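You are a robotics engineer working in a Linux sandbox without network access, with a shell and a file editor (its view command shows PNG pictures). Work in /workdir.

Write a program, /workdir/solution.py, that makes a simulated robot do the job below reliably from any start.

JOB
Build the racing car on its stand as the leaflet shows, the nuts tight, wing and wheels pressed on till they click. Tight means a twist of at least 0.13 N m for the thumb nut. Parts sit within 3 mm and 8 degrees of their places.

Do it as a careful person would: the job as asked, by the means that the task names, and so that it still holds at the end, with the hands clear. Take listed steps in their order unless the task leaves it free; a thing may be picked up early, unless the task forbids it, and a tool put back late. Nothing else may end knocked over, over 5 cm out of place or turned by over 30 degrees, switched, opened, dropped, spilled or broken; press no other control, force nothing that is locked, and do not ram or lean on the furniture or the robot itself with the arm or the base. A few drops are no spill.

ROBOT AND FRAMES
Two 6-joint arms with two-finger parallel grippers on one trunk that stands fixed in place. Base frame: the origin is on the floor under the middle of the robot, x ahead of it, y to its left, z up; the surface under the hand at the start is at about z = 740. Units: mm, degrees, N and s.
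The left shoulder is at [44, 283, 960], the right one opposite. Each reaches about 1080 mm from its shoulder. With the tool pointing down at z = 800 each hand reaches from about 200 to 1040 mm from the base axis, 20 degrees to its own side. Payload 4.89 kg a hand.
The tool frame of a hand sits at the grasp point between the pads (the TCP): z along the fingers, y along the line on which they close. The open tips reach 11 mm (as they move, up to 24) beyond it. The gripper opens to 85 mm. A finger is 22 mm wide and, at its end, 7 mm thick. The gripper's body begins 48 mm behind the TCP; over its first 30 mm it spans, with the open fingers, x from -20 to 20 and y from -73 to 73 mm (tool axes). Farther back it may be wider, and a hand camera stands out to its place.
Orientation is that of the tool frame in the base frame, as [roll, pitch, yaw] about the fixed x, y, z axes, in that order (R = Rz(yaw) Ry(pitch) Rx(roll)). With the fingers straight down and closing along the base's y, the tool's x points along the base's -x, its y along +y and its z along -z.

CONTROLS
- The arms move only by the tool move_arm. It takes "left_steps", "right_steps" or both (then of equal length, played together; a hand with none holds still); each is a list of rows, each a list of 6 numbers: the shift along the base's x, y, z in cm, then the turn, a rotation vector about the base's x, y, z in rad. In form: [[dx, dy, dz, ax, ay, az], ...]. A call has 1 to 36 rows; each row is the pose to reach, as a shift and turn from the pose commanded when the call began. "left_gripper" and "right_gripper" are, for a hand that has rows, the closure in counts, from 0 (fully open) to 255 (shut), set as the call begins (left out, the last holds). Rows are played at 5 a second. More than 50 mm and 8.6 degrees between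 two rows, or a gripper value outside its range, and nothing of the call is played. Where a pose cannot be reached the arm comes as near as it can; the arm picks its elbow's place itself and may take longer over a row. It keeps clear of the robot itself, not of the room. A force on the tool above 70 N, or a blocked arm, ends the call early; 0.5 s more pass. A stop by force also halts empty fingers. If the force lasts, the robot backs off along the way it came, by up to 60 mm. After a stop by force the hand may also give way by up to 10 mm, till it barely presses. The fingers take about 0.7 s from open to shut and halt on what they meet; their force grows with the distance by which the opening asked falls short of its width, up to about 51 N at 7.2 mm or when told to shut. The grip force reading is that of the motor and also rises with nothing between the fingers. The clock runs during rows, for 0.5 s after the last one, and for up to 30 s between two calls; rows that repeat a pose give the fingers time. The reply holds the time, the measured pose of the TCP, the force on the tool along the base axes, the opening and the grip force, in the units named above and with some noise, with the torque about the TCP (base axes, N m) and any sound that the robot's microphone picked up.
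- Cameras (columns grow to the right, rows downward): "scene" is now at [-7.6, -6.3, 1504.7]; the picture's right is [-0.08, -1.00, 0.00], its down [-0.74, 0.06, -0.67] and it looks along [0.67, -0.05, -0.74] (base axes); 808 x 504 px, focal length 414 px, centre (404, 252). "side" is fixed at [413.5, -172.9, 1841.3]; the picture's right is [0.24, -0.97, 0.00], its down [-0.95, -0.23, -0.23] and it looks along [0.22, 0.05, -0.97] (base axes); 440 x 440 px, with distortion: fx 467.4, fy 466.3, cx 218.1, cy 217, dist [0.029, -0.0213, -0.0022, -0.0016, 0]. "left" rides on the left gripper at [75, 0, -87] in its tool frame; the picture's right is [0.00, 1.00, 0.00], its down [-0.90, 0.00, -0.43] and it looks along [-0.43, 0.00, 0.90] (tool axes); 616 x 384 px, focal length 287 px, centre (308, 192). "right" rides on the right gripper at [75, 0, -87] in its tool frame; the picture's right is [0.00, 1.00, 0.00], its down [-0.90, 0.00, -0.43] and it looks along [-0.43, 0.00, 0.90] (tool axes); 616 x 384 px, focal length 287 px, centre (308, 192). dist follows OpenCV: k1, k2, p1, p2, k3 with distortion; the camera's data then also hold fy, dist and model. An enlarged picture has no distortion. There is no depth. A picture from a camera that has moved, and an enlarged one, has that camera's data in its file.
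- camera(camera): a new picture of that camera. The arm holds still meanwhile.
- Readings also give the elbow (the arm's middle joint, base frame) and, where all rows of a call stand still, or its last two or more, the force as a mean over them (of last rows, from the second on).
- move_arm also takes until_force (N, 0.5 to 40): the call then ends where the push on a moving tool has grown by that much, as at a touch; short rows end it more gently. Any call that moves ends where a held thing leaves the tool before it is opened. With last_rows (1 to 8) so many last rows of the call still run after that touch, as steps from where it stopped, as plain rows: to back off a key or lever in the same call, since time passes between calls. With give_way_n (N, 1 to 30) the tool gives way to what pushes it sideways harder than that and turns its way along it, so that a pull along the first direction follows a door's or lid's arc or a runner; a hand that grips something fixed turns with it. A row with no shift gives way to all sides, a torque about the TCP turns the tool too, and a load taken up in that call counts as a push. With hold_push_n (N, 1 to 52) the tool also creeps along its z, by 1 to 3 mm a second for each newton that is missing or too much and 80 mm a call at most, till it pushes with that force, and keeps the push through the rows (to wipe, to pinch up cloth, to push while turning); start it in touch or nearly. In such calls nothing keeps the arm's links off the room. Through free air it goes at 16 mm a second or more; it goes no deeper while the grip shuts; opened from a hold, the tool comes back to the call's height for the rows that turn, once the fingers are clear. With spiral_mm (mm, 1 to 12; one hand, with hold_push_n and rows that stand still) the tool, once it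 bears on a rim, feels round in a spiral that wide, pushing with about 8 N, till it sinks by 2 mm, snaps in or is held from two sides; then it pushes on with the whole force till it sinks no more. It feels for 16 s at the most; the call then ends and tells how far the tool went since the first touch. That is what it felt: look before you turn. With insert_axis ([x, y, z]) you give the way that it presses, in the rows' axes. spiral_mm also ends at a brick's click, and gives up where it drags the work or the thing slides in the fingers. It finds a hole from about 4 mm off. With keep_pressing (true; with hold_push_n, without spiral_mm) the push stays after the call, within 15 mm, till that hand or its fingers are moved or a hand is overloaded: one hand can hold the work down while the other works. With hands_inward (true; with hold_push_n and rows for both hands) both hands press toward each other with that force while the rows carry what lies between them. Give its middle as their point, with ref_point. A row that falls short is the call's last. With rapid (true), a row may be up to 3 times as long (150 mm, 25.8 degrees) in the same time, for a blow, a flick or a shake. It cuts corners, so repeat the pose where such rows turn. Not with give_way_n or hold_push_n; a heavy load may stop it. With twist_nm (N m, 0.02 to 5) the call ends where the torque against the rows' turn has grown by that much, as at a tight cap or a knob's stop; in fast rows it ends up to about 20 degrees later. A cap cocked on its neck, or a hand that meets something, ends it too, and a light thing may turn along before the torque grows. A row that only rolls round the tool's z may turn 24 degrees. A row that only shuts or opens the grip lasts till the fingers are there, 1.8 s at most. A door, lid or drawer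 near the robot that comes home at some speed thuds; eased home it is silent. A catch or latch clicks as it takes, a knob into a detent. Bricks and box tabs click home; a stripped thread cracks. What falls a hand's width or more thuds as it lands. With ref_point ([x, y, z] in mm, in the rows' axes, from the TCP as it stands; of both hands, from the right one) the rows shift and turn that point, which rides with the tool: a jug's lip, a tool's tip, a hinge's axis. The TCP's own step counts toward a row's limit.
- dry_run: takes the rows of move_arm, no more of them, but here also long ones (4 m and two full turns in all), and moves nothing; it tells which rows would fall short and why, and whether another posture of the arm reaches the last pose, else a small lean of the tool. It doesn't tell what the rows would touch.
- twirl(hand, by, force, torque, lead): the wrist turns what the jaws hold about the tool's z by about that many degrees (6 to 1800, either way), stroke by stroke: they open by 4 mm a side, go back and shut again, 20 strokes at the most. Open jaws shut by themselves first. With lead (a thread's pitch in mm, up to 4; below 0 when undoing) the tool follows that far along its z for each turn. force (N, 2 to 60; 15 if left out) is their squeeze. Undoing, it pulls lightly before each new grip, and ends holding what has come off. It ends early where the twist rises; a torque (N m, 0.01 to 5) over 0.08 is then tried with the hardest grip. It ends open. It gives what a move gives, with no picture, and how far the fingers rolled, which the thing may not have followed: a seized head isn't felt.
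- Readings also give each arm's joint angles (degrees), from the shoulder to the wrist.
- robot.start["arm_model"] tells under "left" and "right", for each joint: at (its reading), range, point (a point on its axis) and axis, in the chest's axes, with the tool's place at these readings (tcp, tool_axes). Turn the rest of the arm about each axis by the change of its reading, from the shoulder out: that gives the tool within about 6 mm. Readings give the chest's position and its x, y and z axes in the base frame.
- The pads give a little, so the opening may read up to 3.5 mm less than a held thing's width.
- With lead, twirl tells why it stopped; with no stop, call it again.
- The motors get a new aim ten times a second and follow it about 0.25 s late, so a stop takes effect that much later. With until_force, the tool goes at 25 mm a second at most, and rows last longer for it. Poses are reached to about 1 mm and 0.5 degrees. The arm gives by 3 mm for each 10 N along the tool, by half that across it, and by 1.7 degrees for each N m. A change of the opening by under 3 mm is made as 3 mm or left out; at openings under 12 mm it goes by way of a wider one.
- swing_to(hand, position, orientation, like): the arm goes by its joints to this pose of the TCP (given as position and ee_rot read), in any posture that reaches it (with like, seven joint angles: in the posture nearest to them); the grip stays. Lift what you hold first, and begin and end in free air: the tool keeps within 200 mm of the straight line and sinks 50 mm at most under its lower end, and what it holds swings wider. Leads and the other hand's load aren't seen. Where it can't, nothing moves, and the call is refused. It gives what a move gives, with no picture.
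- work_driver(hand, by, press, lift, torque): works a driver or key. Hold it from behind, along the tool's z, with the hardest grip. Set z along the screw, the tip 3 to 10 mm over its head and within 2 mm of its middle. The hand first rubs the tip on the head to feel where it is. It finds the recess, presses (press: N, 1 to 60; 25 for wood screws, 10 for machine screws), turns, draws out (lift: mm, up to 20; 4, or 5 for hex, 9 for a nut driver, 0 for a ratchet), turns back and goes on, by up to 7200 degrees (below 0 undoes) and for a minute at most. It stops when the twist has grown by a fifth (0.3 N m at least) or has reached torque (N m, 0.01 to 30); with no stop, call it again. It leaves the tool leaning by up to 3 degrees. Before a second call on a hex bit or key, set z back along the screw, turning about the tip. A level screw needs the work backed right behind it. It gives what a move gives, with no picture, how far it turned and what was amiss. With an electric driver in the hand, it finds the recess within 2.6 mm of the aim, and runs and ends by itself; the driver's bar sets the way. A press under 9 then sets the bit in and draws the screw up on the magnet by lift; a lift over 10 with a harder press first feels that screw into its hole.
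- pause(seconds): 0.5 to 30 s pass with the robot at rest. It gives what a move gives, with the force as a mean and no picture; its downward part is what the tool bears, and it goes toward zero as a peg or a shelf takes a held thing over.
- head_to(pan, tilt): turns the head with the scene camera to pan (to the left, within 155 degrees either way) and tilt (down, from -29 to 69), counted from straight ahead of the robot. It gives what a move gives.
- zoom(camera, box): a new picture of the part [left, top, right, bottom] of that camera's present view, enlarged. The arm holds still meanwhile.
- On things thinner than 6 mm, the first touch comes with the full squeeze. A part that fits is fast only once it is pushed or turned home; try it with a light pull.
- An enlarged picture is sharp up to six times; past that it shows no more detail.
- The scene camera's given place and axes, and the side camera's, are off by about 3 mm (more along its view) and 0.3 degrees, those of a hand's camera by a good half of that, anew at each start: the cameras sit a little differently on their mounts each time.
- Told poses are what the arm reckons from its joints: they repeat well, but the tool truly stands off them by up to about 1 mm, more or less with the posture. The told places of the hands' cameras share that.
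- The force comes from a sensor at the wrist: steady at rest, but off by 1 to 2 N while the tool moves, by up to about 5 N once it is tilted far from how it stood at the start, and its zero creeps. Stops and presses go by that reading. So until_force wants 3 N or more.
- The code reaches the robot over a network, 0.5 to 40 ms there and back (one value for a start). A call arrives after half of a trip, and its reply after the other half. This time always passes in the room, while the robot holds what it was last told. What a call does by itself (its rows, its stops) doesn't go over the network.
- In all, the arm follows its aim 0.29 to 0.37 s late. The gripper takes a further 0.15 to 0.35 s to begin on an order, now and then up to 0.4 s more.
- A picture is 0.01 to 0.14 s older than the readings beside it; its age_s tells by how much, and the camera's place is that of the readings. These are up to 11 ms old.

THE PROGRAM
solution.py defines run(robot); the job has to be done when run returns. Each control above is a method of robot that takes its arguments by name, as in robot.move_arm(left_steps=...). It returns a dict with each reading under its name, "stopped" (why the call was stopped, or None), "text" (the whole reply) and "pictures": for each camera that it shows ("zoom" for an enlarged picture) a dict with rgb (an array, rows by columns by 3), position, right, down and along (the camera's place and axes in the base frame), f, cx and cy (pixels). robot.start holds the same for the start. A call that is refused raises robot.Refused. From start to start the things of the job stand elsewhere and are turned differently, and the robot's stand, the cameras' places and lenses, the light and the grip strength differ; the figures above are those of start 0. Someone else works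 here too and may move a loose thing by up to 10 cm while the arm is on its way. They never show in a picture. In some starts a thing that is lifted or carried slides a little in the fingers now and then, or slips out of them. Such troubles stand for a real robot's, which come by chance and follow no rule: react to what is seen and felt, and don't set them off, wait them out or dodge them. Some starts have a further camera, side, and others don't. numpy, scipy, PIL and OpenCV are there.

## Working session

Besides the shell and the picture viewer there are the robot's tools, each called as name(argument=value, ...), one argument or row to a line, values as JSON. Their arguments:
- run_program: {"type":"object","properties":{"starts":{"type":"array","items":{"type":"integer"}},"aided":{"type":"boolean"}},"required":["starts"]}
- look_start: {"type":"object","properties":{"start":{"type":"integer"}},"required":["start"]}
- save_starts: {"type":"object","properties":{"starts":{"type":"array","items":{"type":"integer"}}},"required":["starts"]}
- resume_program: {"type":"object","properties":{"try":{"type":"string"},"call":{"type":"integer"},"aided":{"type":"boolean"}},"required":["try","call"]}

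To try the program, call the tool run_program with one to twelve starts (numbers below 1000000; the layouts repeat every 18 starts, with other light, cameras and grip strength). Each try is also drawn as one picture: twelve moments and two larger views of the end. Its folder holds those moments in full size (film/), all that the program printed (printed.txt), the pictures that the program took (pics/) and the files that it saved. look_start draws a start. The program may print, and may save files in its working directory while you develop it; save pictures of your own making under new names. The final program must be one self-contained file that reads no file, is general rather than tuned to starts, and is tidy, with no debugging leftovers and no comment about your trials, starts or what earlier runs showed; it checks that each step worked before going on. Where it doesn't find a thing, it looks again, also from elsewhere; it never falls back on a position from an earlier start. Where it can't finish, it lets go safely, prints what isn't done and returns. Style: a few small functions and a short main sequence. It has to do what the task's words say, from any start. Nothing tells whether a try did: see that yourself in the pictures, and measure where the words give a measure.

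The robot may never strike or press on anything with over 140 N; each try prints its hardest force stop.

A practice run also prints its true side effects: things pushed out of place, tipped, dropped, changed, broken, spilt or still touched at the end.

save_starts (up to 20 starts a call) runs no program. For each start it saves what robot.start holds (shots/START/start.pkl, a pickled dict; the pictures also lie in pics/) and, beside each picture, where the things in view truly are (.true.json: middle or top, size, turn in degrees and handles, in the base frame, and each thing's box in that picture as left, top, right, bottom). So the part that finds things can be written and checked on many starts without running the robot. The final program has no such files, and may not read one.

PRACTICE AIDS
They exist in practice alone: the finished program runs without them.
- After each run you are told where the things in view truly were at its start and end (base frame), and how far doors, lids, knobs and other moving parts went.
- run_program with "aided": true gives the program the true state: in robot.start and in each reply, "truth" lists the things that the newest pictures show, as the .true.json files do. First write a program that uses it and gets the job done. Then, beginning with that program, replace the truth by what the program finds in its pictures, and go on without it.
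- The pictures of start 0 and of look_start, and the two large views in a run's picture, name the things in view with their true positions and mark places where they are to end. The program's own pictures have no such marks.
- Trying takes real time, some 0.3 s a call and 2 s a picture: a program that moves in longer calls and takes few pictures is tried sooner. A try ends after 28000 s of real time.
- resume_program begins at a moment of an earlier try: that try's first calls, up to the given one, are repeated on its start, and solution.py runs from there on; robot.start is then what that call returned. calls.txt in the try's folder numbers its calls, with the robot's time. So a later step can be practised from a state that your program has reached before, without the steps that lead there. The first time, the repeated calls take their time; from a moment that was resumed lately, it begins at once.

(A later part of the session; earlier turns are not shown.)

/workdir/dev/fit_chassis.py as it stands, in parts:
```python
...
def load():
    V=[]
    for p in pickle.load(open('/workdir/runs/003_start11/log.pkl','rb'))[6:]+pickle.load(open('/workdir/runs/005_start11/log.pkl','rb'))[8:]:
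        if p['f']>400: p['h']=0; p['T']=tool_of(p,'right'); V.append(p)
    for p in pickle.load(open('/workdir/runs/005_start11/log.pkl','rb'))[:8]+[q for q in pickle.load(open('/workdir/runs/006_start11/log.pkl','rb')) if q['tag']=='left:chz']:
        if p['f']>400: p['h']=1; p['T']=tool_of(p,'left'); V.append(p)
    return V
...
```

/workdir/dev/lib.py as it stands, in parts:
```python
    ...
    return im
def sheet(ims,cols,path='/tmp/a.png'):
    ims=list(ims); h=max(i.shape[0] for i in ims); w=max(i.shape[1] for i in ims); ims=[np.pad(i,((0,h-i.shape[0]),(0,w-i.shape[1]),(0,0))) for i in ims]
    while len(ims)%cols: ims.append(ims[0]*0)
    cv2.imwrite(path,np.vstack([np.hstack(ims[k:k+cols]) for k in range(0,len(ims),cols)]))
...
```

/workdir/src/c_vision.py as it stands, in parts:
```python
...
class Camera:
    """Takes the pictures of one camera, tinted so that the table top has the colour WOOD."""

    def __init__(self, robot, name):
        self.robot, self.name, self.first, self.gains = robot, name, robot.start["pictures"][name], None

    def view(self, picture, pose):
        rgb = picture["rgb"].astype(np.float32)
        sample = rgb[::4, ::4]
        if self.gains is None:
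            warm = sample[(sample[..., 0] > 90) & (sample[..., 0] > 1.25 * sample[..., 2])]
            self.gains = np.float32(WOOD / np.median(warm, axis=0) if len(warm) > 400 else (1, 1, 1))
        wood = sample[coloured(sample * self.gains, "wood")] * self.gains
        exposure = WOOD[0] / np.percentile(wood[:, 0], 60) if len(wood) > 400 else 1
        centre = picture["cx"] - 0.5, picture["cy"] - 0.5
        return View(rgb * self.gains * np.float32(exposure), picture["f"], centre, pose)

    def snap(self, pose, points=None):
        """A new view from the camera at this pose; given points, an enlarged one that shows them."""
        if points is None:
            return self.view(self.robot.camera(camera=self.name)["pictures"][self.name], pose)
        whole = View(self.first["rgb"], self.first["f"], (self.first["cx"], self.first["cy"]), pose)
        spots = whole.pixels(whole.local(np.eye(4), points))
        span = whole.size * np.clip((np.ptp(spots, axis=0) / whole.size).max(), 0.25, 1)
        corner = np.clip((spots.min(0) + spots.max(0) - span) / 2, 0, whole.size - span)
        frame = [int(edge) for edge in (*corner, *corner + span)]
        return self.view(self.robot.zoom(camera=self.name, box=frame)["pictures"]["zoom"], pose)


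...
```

```bash
cd /workdir; grep -v 'spot\|confirm.*True' runs/014_start3/log.txt | cut -c1-200 | head -120; echo; grep -v 'spot\|confirm.*True' runs/014_start9/log.txt | cut -c1-200
```

```text
[32 43s] car [617.5 -39.7 740.6  -0. ] leaflet y 103.0 [array([ 1.63,  0.36, -1.59, -0.04, -0.  ,  0.02]), array([ 0.1 ,  0.14,  0.1 ,  0.03, -0.06, -0.03])]
[85 123s] plan bumper aside ('right', 0, 0, array([0., 0., 3.]), array([418., -20., 740.,   0.])) 0.5s
[85 123s] plan controller seat ('right', 0, 0, array([0., 0., 7.]), array([646., -65., 784.,  -0.])) 0.4s
[88 129s] last look controller True 0.56 [1.  0.2] true-est [-0.6 -1.1 -0.4] yaw 6.0 tilt 0
[92 137s] picked controller 25.9
[96 142s]   hold 0.52 [ 0.02  0.11  0.12  0.38 -1.8   0.25]
[96 142s]   car right [ 0.35  0.02 -0.03  0.01 -0.03  0.07]
[98 146s]   feel False goal-pose [-0.51 -0.49 -1.03] F [-0.1 -1.9  2.7]
[103 151s]   car right [ 0.45 -0.2   0.21 -0.05 -0.07 -0.13]
[103 151s] SEAT controller 0.65 [ 0.2  -0.16  0.94 -2.11 -1.95 -0.07] true-est [-0.9 -0.1 -0.2] yaw -90.0 tilt 0
[103 151s] plan receiver seat ('right', 0, 0, array([0., 0., 9.]), array([606., -65., 784.,  -0.])) 0.2s
[106 155s] last look receiver True 0.71 [0.5 0.1] true-est [-1.8 -1.1 -0.2] yaw -49.0 tilt 0
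[110 163s] picked receiver 22.1
[114 167s]   hold 0.51 [ 1.11 -0.   -0.39 -0.07 -0.16  0.01]
[114 167s]   car right [ 0.21 -0.14  0.32 -0.03 -0.03 -0.16]
[116 171s]   feel False goal-pose [-0.71 -0.1  -0.85] F [ 0.6 -0.8  2. ]
[121 175s]   car right [ 0.29 -0.13  0.2  -0.01 -0.01 -0.11]
[121 175s] SEAT receiver 0.70 [-1.15  0.1   2.47 -0.    1.76  0.18] true-est [-0.8 -0.2  0. ] yaw -90.0 tilt 0
[121 175s] plan servo seat ('right', 0, 0, array([ 0.,  0., 10.]), array([562., -65., 784.,  -0.])) 0.3s
[124 179s] last look servo True 0.76 [0.3 0.1] true-est [-1.2  0.2  0.4] yaw 45.0 tilt 0
[128 187s] picked servo 16.1
[132 196s]   hold 0.43 [-0.55 -0.24 -0.05  0.2   0.36 -0.08]
[132 196s]   car right [0.11 0.1  0.34 0.01 0.02 0.01]
[134 200s]   feel False goal-pose [-0.17 -0.03 -0.4 ] F [ 0.2 -0.4 -0.6]
[139 205s]   car right [ 0.2  -0.19  0.45 -0.    0.04 -0.01]
[139 205s] SEAT servo 0.71 [ 0.21 -0.52  0.14 -0.69  0.11 -0.18] true-est [ 0.2 -0.2 -0.7] yaw -90.0 tilt 0
[139 205s] plan motor seat ('right', 0, 0, array([ 0.,  0., 18.]), array([688., -40., 784.,  -0.])) 0.6s
[142 210s] last look motor True 0.80 [0.3 0.2] true-est [-1.1 -0.  -0. ] yaw 161.0 tilt 0
[146 218s] picked motor 43.9
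[150 223s]   hold 0.56 [-0.37 -0.03 -0.19  0.17 -0.09 -0.  ]
[150 223s]   car right [ 0.44  0.07  0.23 -0.    0.01 -0.05]
[152 228s]   feel True goal-pose [-0.36  0.08 -2.74] F [ 0.8 -0.9 -0.3]
[156 230s]   hold 0.59 [ 0.08  0.01 -0.25  0.03 -0.12 -0.06]
[156 230s]   car right [ 1.78  0.2   0.3  -0.   -0.    0.18]
[158 236s]   feel True goal-pose [-0.41 -0.52 -3.81] F [ 0.9 -1.2 -2.4]
[161 241s]   feel True goal-pose [ 0.49  0.18 -4.31] F [ 1.3 -0.8 -2.7]
[164 247s]   feel True goal-pose [-0.11 -0.12 -4.91] F [ 1.6 -0.2 -1.8]
[167 252s]   feel True goal-pose [-0.21  0.48 -5.21] F [ 1.1 -0.9 -2.5]
[171 254s]   hold 0.59 [ 0.02 -0.   -0.1  -0.06 -0.1   0.07]
[171 254s]   car right [6.92 0.91 0.38 0.   0.01 0.15]
[173 259s]   feel True goal-pose [-0.31 -0.15 -5.86] F [ 0.8 -0.3 -1.9]
[177 261s]   hold 0.50 [ 0.73  0.22  1.18 -0.05  0.27  0.02]
[177 261s]   car right [ 7.86  0.71  0.62 -0.01  0.01  0.85]
[179 265s]   feel True goal-pose [-0.53  1.34 -8.23] F [ 1.4 -1.8 -2.7]
[182 269s]   feel True goal-pose [-0.09 -0.96 -8.93] F [ 0.4 -0.6 -3. ]
[185 274s]   feel True goal-pose [-0.01  0.06 -9.23] F [ 1.5 -0.5 -2.5]
[188 279s]   feel True goal-pose [ 0.09  0.02 -9.43] F [ 0.8 -0.8 -3.9]
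[192 281s]   hold 0.56 [-0.76 -0.23  1.18  0.05 -0.22 -0.07]
[192 281s]   car right [ 9.15  1.03  2.81  0.   -0.03  1.9 ]
[194 285s]   feel True goal-pose [-0.25 -0.27 -7.89] F [-0.2 -0.7 -2.2]
[198 287s]   hold 0.63 [-0.25  0.02  0.36 -0.01 -0.   -0.04]
[198 287s]   car right [11.77  2.1   3.38 -0.   -0.02  1.61]
[200 291s]   feel True goal-pose [-0.57  1.3  -6.28] F [ 0.6 -1.1 -2.9]
[203 296s]   feel True goal-pose [  0.01  -0.34 -10.48] F [ 1.1 -1.3  0.2]
[206 300s]   feel True goal-pose [  0.47  -0.82 -10.78] F [ 0.2 -0.6  0. ]
[207 301s] RECOVER the motor does not go in ['fit', 'insert']
[212 307s]   hold 0.71 [-1.56 -0.04  1.42  0.02  4.13  0.01]
[214 310s]   feel True goal-pose [ 0.1   0.24 -0.71] F [ 0.7 -0.6  0.1]
[216 314s] plan motor seat ('right', 0, 0, array([ 0.,  0., 18.]), array([699., -36., 787.,   2.])) 0.2s
[219 316s] last look motor True 0.79 [0.2 0.3] true-est [-1.5 -0.1 -0. ] yaw 90.0 tilt 0
[223 324s] picked motor 43.9
[227 328s]   hold 0.58 [ 0.44 -0.04 -0.11  0.15  0.06 -0.07]
[227 328s]   car right [10.76  0.49  0.55  0.01  0.04  0.8 ]
[229 334s]   feel False goal-pose [-0.52 -0.14 -2.17] F [-0.1 -1.3  3.7]
[234 338s]   car right [10.91  0.3   0.17 -0.01  0.02  0.8 ]
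[234 338s] SEAT motor 0.33 [ 0.12 -0.33  1.28 -1.03  0.22 -0.29] true-est [-0.5 -0.6  1.3] yaw 91.0 tilt 0
[234 338s] plan battery seat ('left', 0, 0, array([0., 0., 9.]), array([614., -16., 784.,   1.])) 0.4s
[238 347s] last look battery True 0.78 [1.1 0.1] true-est [-0.3 -0.6  0. ] yaw -55.0 tilt 0
[242 355s] picked battery 34.0
[246 360s]   hold 0.81 [-0.26 -0.01 -0.52  0.18 -0.12  0.06]
[246 360s]   car left [11.39  0.37  0.1  -0.01  0.    0.89]
[248 364s]   feel False goal-pose [ 0.65  0.04 -1.02] F [-0.1 -0.3  1.6]
[253 368s]   car left [11.29  0.63  0.3   0.   -0.01  1.  ]
[253 368s] SEAT battery 0.80 [-0.41 -0.05  0.01 -0.04  0.24 -0.03] true-est [-1.4 -0.7 -0.9] yaw -89.0 tilt 0
[253 368s] plan strap seat ('left', 0, 0, array([0. , 0. , 5.5]), array([614., -15., 806.,   1.])) 0.5s
[256 372s] last look strap True 0.81 [0.7 0. ] true-est [-1.2 -0.  -0.3] yaw 80.0 tilt 0
[260 380s] picked strap 12.0
[264 383s]   hold 0.71 [ 1.12 -0.02 -0.61 -0.01 -0.66  0.13]
[264 383s]   car left [11.23  0.65  0.45  0.01 -0.02  0.9 ]
[266 388s]   feel False goal-pose [-0.38  0.49 -0.43] F [-0.4 -0.1  2.5]
[271 393s]   car left [11.51  0.49  0.53  0.01  0.    0.99]
[271 393s] SEAT strap 0.76 [ 0.59  0.05 -0.05  0.5  -0.4   0.37] true-est [-0.7 -0.6 -1.3] yaw 91.0 tilt 0
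[271 393s] plan thumb nut seat ('left', 0, 0, array([0. , 0. , 3.5]), array([556., -16., 809., -29.])) 0.6s
[274 397s] last look thumb nut True 0.66 [0.5 0.4] true-est [-0.5 -0.2 -0.5] yaw 9.0 tilt 0
[278 405s] picked thumb nut 18.4
[282 408s]   hold 0.51 [ 0.68 -0.09 -0.06  0.03 -0.24 -0.  ]
[282 408s]   car left [11.16  0.22  0.38 -0.01 -0.06  0.86]
[284 412s]   feel True goal-pose [ 0.17 -0.21 -5.05] F [-0.8 -0.1  1.1]
[285 462s]    ! twirl ['fingers rolled: 720.0', 'strokes: 6']
[286 463s] RECOVER the thumb nut slipped out of the fingers ['fit', 'screw_down', 'move', 'follow', 'check_load']
[287 464s] plan thumb nut seat ('right', 0, 0, array([0. , 0. , 3.5]), array([555., -16., 809.,  31.])) 0.4s
[291 473s] last look thumb nut True 0.61 [0.3 0.1] true-est [-1.1 -0.4 -0.5] yaw 23.0 tilt 0
[295 481s] picked thumb nut 18.4
[299 485s]   hold 0.41 [ 0.94 -0.06  0.1   0.02  0.27 -0.01]
[299 485s]   car right [12.32  0.03  0.41  0.   -0.04  0.36]
[301 488s]   feel True goal-pose [  0.16  -0.3  -17.12] F [ 0.2 -0.1  0.8]
[305 490s]   hold 0.40 [-0.15  0.1   0.07 -0.02 -0.14  0.  ]
[305 490s]   car right [12.9   0.33  0.52  0.   -0.04  0.22]
[307 492s]   feel True goal-pose [ -0.44   0.06 -16.74] F [ 0.2 -0.4  0.1]
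[310 495s]   feel True goal-pose [ -1.04   0.85 -16.74] F [-0.2 -1.   1. ]
[313 498s]   feel True goal-pose [  0.36  -0.93 -16.74] F [ 0.3 -0.7  1.2]
[316 502s]   feel True goal-pose [  0.65   0.26 -16.74] F [ 0.3 -0.3  0.9]
[320 504s]   hold 0.44 [-0.08  0.04  0.01 -0.01  0.12 -0.01]
[320 504s]   car right [13.13  0.39  0.55  0.01 -0.04  0.01]
[322 506s]   feel True goal-pose [ -0.8   -0.33 -16.6 ] F [ 0.1 -0.6  0.9]
[326 508s]   hold 0.42 [-0.1  -0.01  0.01 -0.04  0.11 -0.  ]
[326 508s]   car right [13.25  0.5   0.56  0.01 -0.05 -0.  ]
[328 511s]   feel True goal-pose [  0.77   1.07 -16.2 ] F [ 0.  -0.6  0.8]
[331 514s]   feel True goal-pose [  0.17  -1.06 -16.2 ] F [ 1.1 -0.1  1.2]
[334 517s]   feel True goal-pose [  0.18   0.85 -16.2 ] F [ 1.2 -1.2  0.9]
[337 520s]   feel True goal-pose [ -0.94  -1.15 -16.  ] F [ 0.2 -0.5  1.1]
[341 522s]   hold 0.38 [-0.22 -0.02 -0.05 -0.03 -0.54 -0.01]
[341 522s]   car right [13.3   0.24  0.64  0.02 -0.04 -0.02]
[343 525s]   feel True goal-pose [  1.16   0.56 -15.75] F [-0.3 -1.3  0.4]
[347 527s]   hold 0.42 [ 0.1   0.03 -0.05 -0.02 -0.2  -0.01]
[347 527s]   car right [13.15  0.6   0.64  0.03 -0.05 -0.15]
[349 530s]   feel True goal-pose [ -0.32  -0.97 -16.  ] F [ 0.1 -0.8  1.9]
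[352 533s]   feel True goal-pose [ -0.2    0.42 -16.  ] F [-0.2 -0.7  1.1]
[355 536s]   feel True goal-pose [ -1.2    1.15 -16.  ] F [ 1.  -0.8  0. ]
[356 537s] RECOVER the thumb nut does not go in ['fit', 'insert']

[32 44s] car [718.    9.5 740.3  -0.1] leaflet y -1.0 [array([ 0.17,  2.09,  3.03, -0.09,  0.08, -0.2 ]), array([ 0.98, -0.5 ,  1.62, -0.04,  0.04,  0.03])]
[85 127s] plan wing aside ('right', 15, 15, array([ 0.9, -0. ,  9.1]), array([518.,  70., 740., 135.])) 0.5s
[86 127s] plan motor aside ('left', 15, 15, array([-2.3,  0. , 12.8]), array([538.,  70., 740.,  90.])) 1.3s
[86 127s] plan controller seat ('right', 0, 0, array([0., 0., 7.]), array([746., -16., 783.,  -0.])) 0.3s
[89 134s] last look controller True 0.61 [0.4 0.1] true-est [-0.1  1.5 -0.4] yaw 9.0 tilt 0
[93 143s] picked controller 26.1
[97 148s]   hold 0.59 [-0.39  0.07  0.52  0.49 -0.62  0.25]
[97 148s]   car right [ 0.03  0.04 -0.33  0.01 -0.06 -0.05]
[99 152s]   feel False goal-pose [-0.7   0.   -0.35] F [ 0.5 -0.6  0.8]
[104 157s]   car right [ 0.12 -0.05 -0.27 -0.01 -0.04 -0.05]
[104 157s] SEAT controller 0.75 [ 0.   -0.27 -1.11 -0.73  1.07 -0.27] true-est [-1.   0.6  0.6] yaw 90.0 tilt 0
[104 157s] plan receiver seat ('right', 0, 0, array([0., 0., 9.]), array([706., -16., 783.,  -0.])) 0.2s
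[107 161s] last look receiver True 0.73 [0.4 0. ] true-est [-0.5  1.  -0.2] yaw -61.0 tilt 0
[111 169s] picked receiver 21.9
[115 173s]   hold 0.64 [ 0.09  0.01 -0.19 -0.11  0.2   0.08]
[115 173s]   car right [ 0.18 -0.02 -0.43 -0.01 -0.05 -0.09]
[117 177s]   feel False goal-pose [ 0.14 -0.07 -1.16] F [ 0.9 -0.5  2.2]
[122 182s]   car right [ 0.11 -0.26 -0.53 -0.01 -0.04 -0.06]
[122 182s] SEAT receiver 0.75 [-1.38  0.16  1.52 -0.16  1.65 -0.04] true-est [-1.   0.7  1. ] yaw -90.0 tilt 0
[122 182s] plan servo seat ('right', 0, 0, array([ 0.,  0., 10.]), array([662., -16., 783.,  -0.])) 0.4s
[125 187s] last look servo True 0.76 [0.3 0.2] true-est [-0.1  1.   0.4] yaw 177.0 tilt 0
[129 196s] picked servo 15.9
[133 201s]   hold 0.53 [-0.64  0.13  0.25 -0.15 -0.3   0.01]
[133 201s]   car right [-0.01 -0.26 -0.23 -0.04 -0.06 -0.08]
[135 206s]   feel False goal-pose [-0.32 -0.35 -0.36] F [0.2 0.1 1. ]
[140 210s]   car right [ 0.09 -0.04 -0.11 -0.05 -0.02 -0.02]
[140 210s] SEAT servo 0.72 [-0.95  0.14  0.89  0.14  0.59 -0.11] true-est [-1.   0.4  0.2] yaw -90.0 tilt 0
[140 210s] plan motor seat ('right', 15, 15, array([-0.9,  0. , 18.1]), array([788.,   9., 783., 180.])) 1.4s
[143 215s] last look motor True 0.79 [0.1 0.2] true-est [-0.4  0.3 -0. ] yaw -84.0 tilt 0
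[147 223s] picked motor 44.1
[151 228s]   hold 0.72 [ 0.03 -0.04  0.24 -0.09 -0.11  0.02]
[151 228s]   car right [ 0.02  0.19 -0.39 -0.04 -0.04 -0.08]
[153 233s]   feel False goal-pose [-0.38  0.   -1.74] F [-0.1 -0.3  3.6]
[158 238s]   car right [-0.16  0.06 -0.26 -0.03 -0.03 -0.08]
[158 238s] SEAT motor 0.35 [-0.4   0.11  1.17  0.18  2.29 -0.39] true-est [-0.8  0.6  0.9] yaw -90.0 tilt 0
[158 238s] plan battery seat ('left', 0, 0, array([0., 0., 9.]), array([704.,  34., 783.,  -0.])) 0.5s
[162 248s] last look battery True 0.81 [0.3 0. ] true-est [-0.2  0.2  0. ] yaw -84.0 tilt 0
[166 256s] picked battery 33.9
[170 261s]   hold 0.81 [ 0.28 -0.02  0.14 -0.07  0.05  0.16]
[170 261s]   car left [-0.66  0.4  -0.11 -0.01 -0.01  0.03]
[172 265s]   feel False goal-pose [-0.52  0.35 -1.12] F [ 0.   0.7 -0.5]
[177 270s]   car left [-0.17  0.48  0.17  0.01  0.02  0.03]
[177 270s] SEAT battery 0.80 [-0.15 -0.36 -0.02  0.29  0.32  0.14] true-est [-0.8  0.  -0.5] yaw -90.0 tilt 0
[177 270s] plan strap seat ('left', 0, 0, array([0. , 0. , 5.5]), array([704.,  34., 806.,  -0.])) 0.5s
[180 274s] last look strap True 0.73 [0.5 0.2] true-est [-0.8  0.4 -0.3] yaw -154.0 tilt 0
[184 283s] picked strap 12.0
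[188 288s]   hold 0.71 [ 0.72 -0.04 -0.42 -0.05 -0.36  0.12]
[188 288s]   car left [-0.57  0.56  0.54  0.01 -0.01  0.03]
[190 293s]   feel False goal-pose [-0.16  0.19 -0.58] F [-0.2  0.   0.9]
[195 297s]   car left [-0.26  0.52  0.11  0.02 -0.02  0.04]
[195 297s] SEAT strap 0.74 [ 0.53  0.01 -0.45  1.09 -0.51 -0.05] true-est [-0.7  0.  -0.7] yaw -90.0 tilt 0
[195 297s] plan thumb nut seat ('right', 0, 0, array([0. , 0. , 3.5]), array([645.,  34., 809.,  30.])) 0.6s
[199 307s] last look thumb nut True 0.65 [0.3 1.4] true-est [-1.   0.9 -0.5] yaw -154.0 tilt 0
[203 316s] picked thumb nut 18.0
[207 321s]   hold 0.59 [-0.16  0.   -0.   -0.01 -0.65 -0.  ]
[207 321s]   car right [-0.19 -0.08 -0.43  0.02 -0.    0.  ]
[209 325s]   feel True goal-pose [ 0.05 -0.   -5.46] F [ 0.7 -0.4  0.7]
[210 377s]    ! twirl ['fingers rolled: 720.0', 'strokes: 6']
[211 378s] RECOVER the thumb nut slipped out of the fingers ['fit', 'screw_down', 'move', 'follow', 'check_load']
[212 379s] plan thumb nut seat ('right', 0, 0, array([0. , 0. , 3.5]), array([645.,  34., 808.,  30.])) 0.4s
[215 384s] last look thumb nut True 0.65 [0.3 1. ] true-est [-0.6  0.9 -0.5] yaw -74.0 tilt 0
[219 392s] picked thumb nut 18.0
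[223 397s]   hold 0.55 [ 0.37  0.03 -0.02  0.01 -0.25 -0.01]
[223 397s]   car right [ 0.51  0.01 -0.18  0.03 -0.01 -0.43]
[225 400s]   feel True goal-pose [ -0.1    0.28 -17.02] F [ 0.4 -0.9  0.8]
[229 402s]   hold 0.56 [-0.02 -0.05 -0.06  0.03 -0.17 -0.  ]
[229 402s]   car right [ 0.57  0.12 -0.1   0.04  0.01 -0.63]
[231 404s]   feel True goal-pose [ -0.24   0.17 -16.58] F [ 0.5 -0.7  1.2]
[234 408s]   feel True goal-pose [ -0.43  -0.23 -16.58] F [ 0.3 -0.9  0.9]
[237 411s]   feel True goal-pose [  0.36  -1.13 -16.58] F [ 0.  -0.2  0.9]
[240 415s]   feel True goal-pose [  0.36  -0.04 -16.48] F [ 0.3 -0.6  1.6]
[244 417s]   hold 0.55 [ 0.04 -0.01 -0.12  0.02 -0.04  0.  ]
[244 417s]   car right [ 0.76  0.31 -0.46  0.05 -0.01 -0.79]
[246 420s]   feel True goal-pose [ -1.06  -0.6  -16.88] F [ 0.3 -0.3  1.7]
[250 422s]   hold 0.56 [ 0.04  0.01 -0.09  0.01 -0.12  0.  ]
[250 422s]   car right [ 0.62  0.41 -0.5   0.06 -0.01 -0.59]
[252 425s]   feel True goal-pose [  0.41   1.66 -17.21] F [ 1.4 -0.3  1.3]
[254 427s] RECOVER the right arm did not arrive ['fit', 'insert', 'move', 'follow']
[257 431s] END real 372 cpu 40
```

```bash
cd /workdir && ls runs/014_start3/pics | sed -n 1,400p | tr '\n' ' ' | cut -c1-1500; sed -n 145,160p runs/014_start3/calls.txt | cut -c1-250
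```

```text
000_left.json 000_left.png 000_right.json 000_right.png 000_scene.json 000_scene.png 000_side.json 000_side.png 004_scene.json 004_scene.png 008_left.json 008_left.png 011_zoom.json 011_zoom.png 015_zoom.json 015_zoom.png 018_zoom.json 018_zoom.png 021_left.json 021_left.png 026_right.json 026_right.png 029_zoom.json 029_zoom.png 033_zoom.json 033_zoom.png 036_zoom.json 036_zoom.png 039_right.json 039_right.png 041_zoom.json 041_zoom.png 042_zoom.json 042_zoom.png 043_zoom.json 043_zoom.png 044_zoom.json 044_zoom.png 048_zoom.json 048_zoom.png 051_zoom.json 051_zoom.png 055_zoom.json 055_zoom.png 058_zoom.json 058_zoom.png 062_zoom.json 062_zoom.png 065_zoom.json 065_zoom.png 069_zoom.json 069_zoom.png 072_zoom.json 072_zoom.png 077_zoom.json 077_zoom.png 081_zoom.json 081_zoom.png 084_zoom.json 084_zoom.png 088_zoom.json 088_zoom.png 091_zoom.json 091_zoom.png 095_zoom.json 095_zoom.png 098_zoom.json 098_zoom.png 100_scene.json 100_scene.png 103_zoom.json 103_zoom.png 112_right.json 112_right.png 113_zoom.json 113_zoom.png 120_right.json 120_right.png 121_zoom.json 121_zoom.png 124_zoom.json 124_zoom.png 132_right.json 132_right.png 133_zoom.json 133_zoom.png 140_right.json 140_right.png 141_zoom.json 141_zoom.png 145_zoom.json 145_zoom.png 153_right.json 153_right.png 154_zoom.json 154_zoom.png 160_right.json 160_right.png 161_zoom.json 161_zoom.png 165_zoom.json 165_zoom.png 173_right.json 173_right.png 174_zoom.json 174_zoom.png 179_right.json 179_right.png 180_zoom.json 
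145 216.9 s move_arm
146 218.3 s move_arm
147 222.1 s move_arm
148 223.1 s pause
149 223.1 s camera
150 223.2 s zoom
151 224.4 s move_arm
152 228.5 s move_arm
153 229.5 s move_arm
154 230.5 s pause
155 230.5 s camera
156 230.6 s zoom
157 231.8 s move_arm
158 235.6 s move_arm
159 236.6 s move_arm
160 237.6 s move_arm
```

```bash
cd /workdir/dev && cat > pic.py <<'E'
"""pic.py RUN COLS SCALE n1 n2 ...: the logged pictures of these calls"""
import sys,pickle,glob,cv2,numpy as np
L=pickle.load(open(glob.glob(f'/workdir/runs/{sys.argv[1]}*/log.pkl')[0],'rb')); ims=[]; s=float(sys.argv[3]); c=int(sys.argv[2])
for n in map(int,sys.argv[4:]):
    while not L[n][2]['pictures']: n-=1
    p=list(L[n][2]['pictures'].values())[0]; im=cv2.imdecode(np.frombuffer(p['rgb'],np.uint8),1)[...,::-1]
    im=cv2.resize(((im/255.)**.7*255).astype(np.uint8),(int(616*s),int(384*s)),interpolation=cv2.INTER_AREA); cv2.putText(im,str(n),(3,14),0,.5,(0,255,255),1); ims.append(im)
while len(ims)%c: ims.append(ims[0]*0)
cv2.imwrite('/tmp/a.png',np.vstack([np.hstack(ims[k:k+c]) for k in range(0,len(ims),c)]))
E
python3 pic.py 014_start3 2 1 150 156 192 234
```

```text
(no output)
```

View /tmp/a.png

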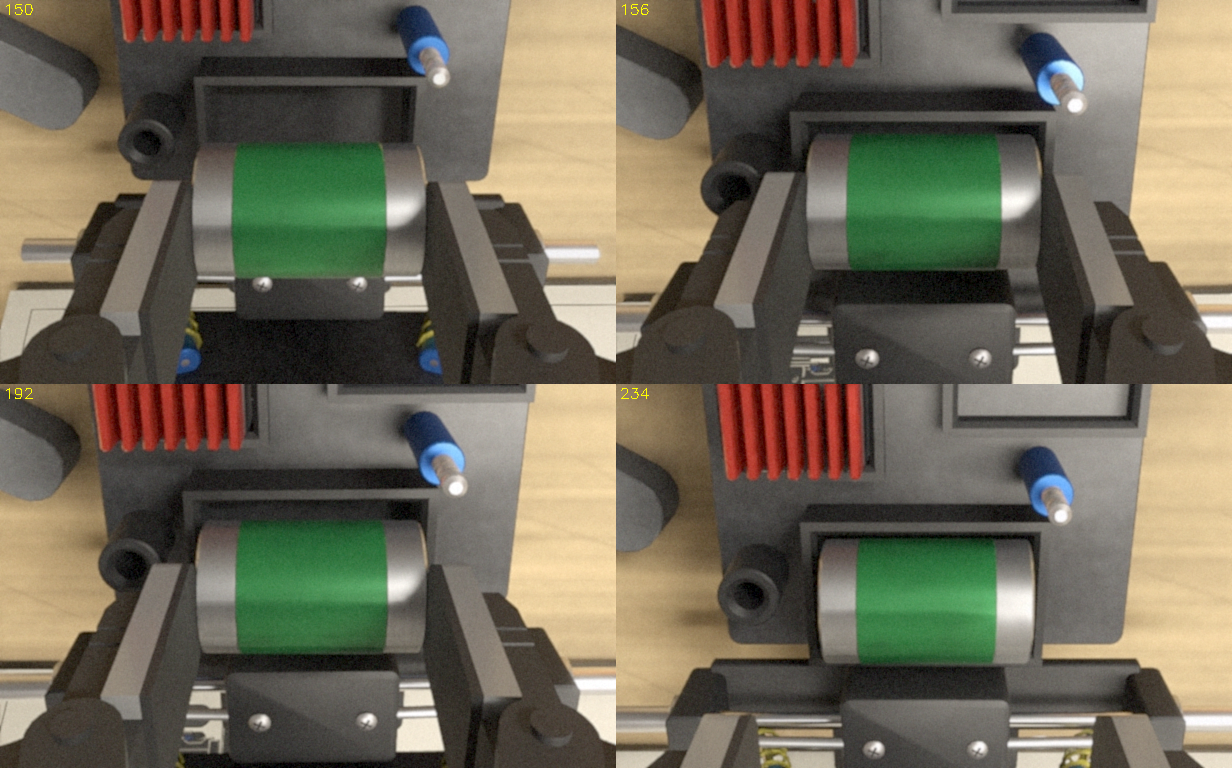

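```bash
cd /workdir/dev && cat > calls.py <<'E'
"""calls.py RUN a b: the logged calls"""
import sys,pickle,glob,numpy as np
np.set_printoptions(suppress=True,linewidth=200,precision=2)
L=pickle.load(open(glob.glob(f'/workdir/runs/{sys.argv[1]}*/log.pkl')[0],'rb'))
for n in range(int(sys.argv[2]),min(len(L),int(sys.argv[3])+1)):
    name,a,r=L[n]
    if name in('camera','zoom'): continue
    sides=[s for s in('left','right') if s+'_steps' in a or a.get('hand')==s] or sys.argv[4:]
    print(n,name,r.get('t'),{k:(len(v),np.round(v[-1],2).tolist()) if 'steps' in k else v for k,v in a.items()},r['stopped'] or '')
    for s in sides: print('     ',s[0],r[s+'_position'],r[s+'_ee_rot'],'F',r.get(s+'_mean force',r[s+'_contact_force']),'T',r[s+'_wrist_torque'],'w',r[s+'_opening'],'j7',r[s+'_joint angles'][6])
E
python3 calls.py 014_start9 250 257;python3 calls.py 014_start9 208 211
```

```text
251 move_arm 423.3 {'right_steps': (2, [-0.07, 0.16, -0.55, -0.0, 0.0, -0.0])} 
      r [646.3, 34.9, 851.5] [-179.8, -0.4, -151.2] F [1.0, -3.8, 19.4] T [0.01, 0.02, 0.0] w 18.0 j7 -1.3
252 move_arm 424.9 {'until_force': 4.5, 'right_steps': (12, [0.0, 0.0, -1.15, -0.0, 0.0, -0.0])} stopped in row 5 (right hand): the force on the tool changed by as much as was asked; the commanded pose now lies on the row's line, as far along as the tool got
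      r [645.3, 34.5, 851.8] [-180.0, -0.8, -151.2] F [1.4, -0.3, 1.3] T [0.05, 0.04, 0.01] w 18.0 j7 -1.3
253 move_arm 426.0 {'right_steps': (2, [0.04, 0.16, -0.42, 0.0, -0.0, 0.01])} 
      r [645.5, 35.3, 851.8] [-179.8, -0.8, -150.8] F [-1.7, -5.6, 11.0] T [-0.02, 0.03, 0.0] w 18.0 j7 -1.7
254 move_arm 427.1 {'right_steps': (2, [0.14, -0.24, -0.15, -0.0, 0.0, 0.0])} 
      r [645.7, 35.2, 851.8] [179.9, -0.7, -150.7] F [-4.3, -0.6, 12.6] T [0.08, 0.07, 0.01] w 18.0 j7 -1.9
255 move_arm 428.2 {'right_steps': (2, [-0.09, -0.17, 0.41, 0.0, -0.01, 0.01])} 
      r [645.1, 33.4, 851.8] [180.0, 0.0, -149.8] F [0.4, 1.3, 4.4] T [0.06, 0.12, -0.01] w 18.0 j7 -2.9
257 move_arm 431.2 {'right_steps': (11, [-10.62, -2.4, -5.84, -0.0, 0.01, -0.52])} 
      r [539.1, 8.7, 791.5] [179.8, -0.7, -179.9] F [0.81, -0.42, -0.31] T [0.07, 0.02, 0.01] w 18.0 j7 29.5
208 move_arm 322.2 {'right_steps': (2, [0.02, -0.05, -1.0, -0.01, 0.01, -0.0])} 
      r [644.9, 33.3, 846.2] [-179.8, -0.7, -149.8] F [0.1, -0.8, -0.1] T [0.13, 0.01, 0.01] w 18.0 j7 -2.8
209 move_arm 324.8 {'until_force': 4.5, 'right_steps': (12, [0.0, 0.0, -1.15, 0.0, 0.0, -0.0])} stopped in row 10 (right hand): the force on the tool changed by as much as was asked; the commanded pose now lies on the row's line, as far along as the tool got
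      r [644.8, 33.5, 840.4] [-179.8, -0.7, -149.8] F [0.7, -0.4, 0.7] T [0.06, 0.08, 0.04] w 18.0 j7 -2.8
210 twirl 377.0 {'hand': 'right', 'by': 720, 'force': 15, 'torque': 0.18, 'lead': 0.7} 
      r [645.0, 34.1, 840.0] [-179.8, -1.0, -149.4] F [0.61, -0.27, -0.44] T [0.03, 0.1, 0.01] w 27.9 j7 -3.1
211 move_arm 378.1 {'right_steps': (2, [-0.02, -0.06, -0.41, 0.01, -0.0, -0.01])} 
      r [645.1, 33.2, 835.6] [-179.8, -1.0, -150.2] F [0.3, -0.7, 0.4] T [0.09, 0.04, 0.01] w 27.9 j7 -2.4
```

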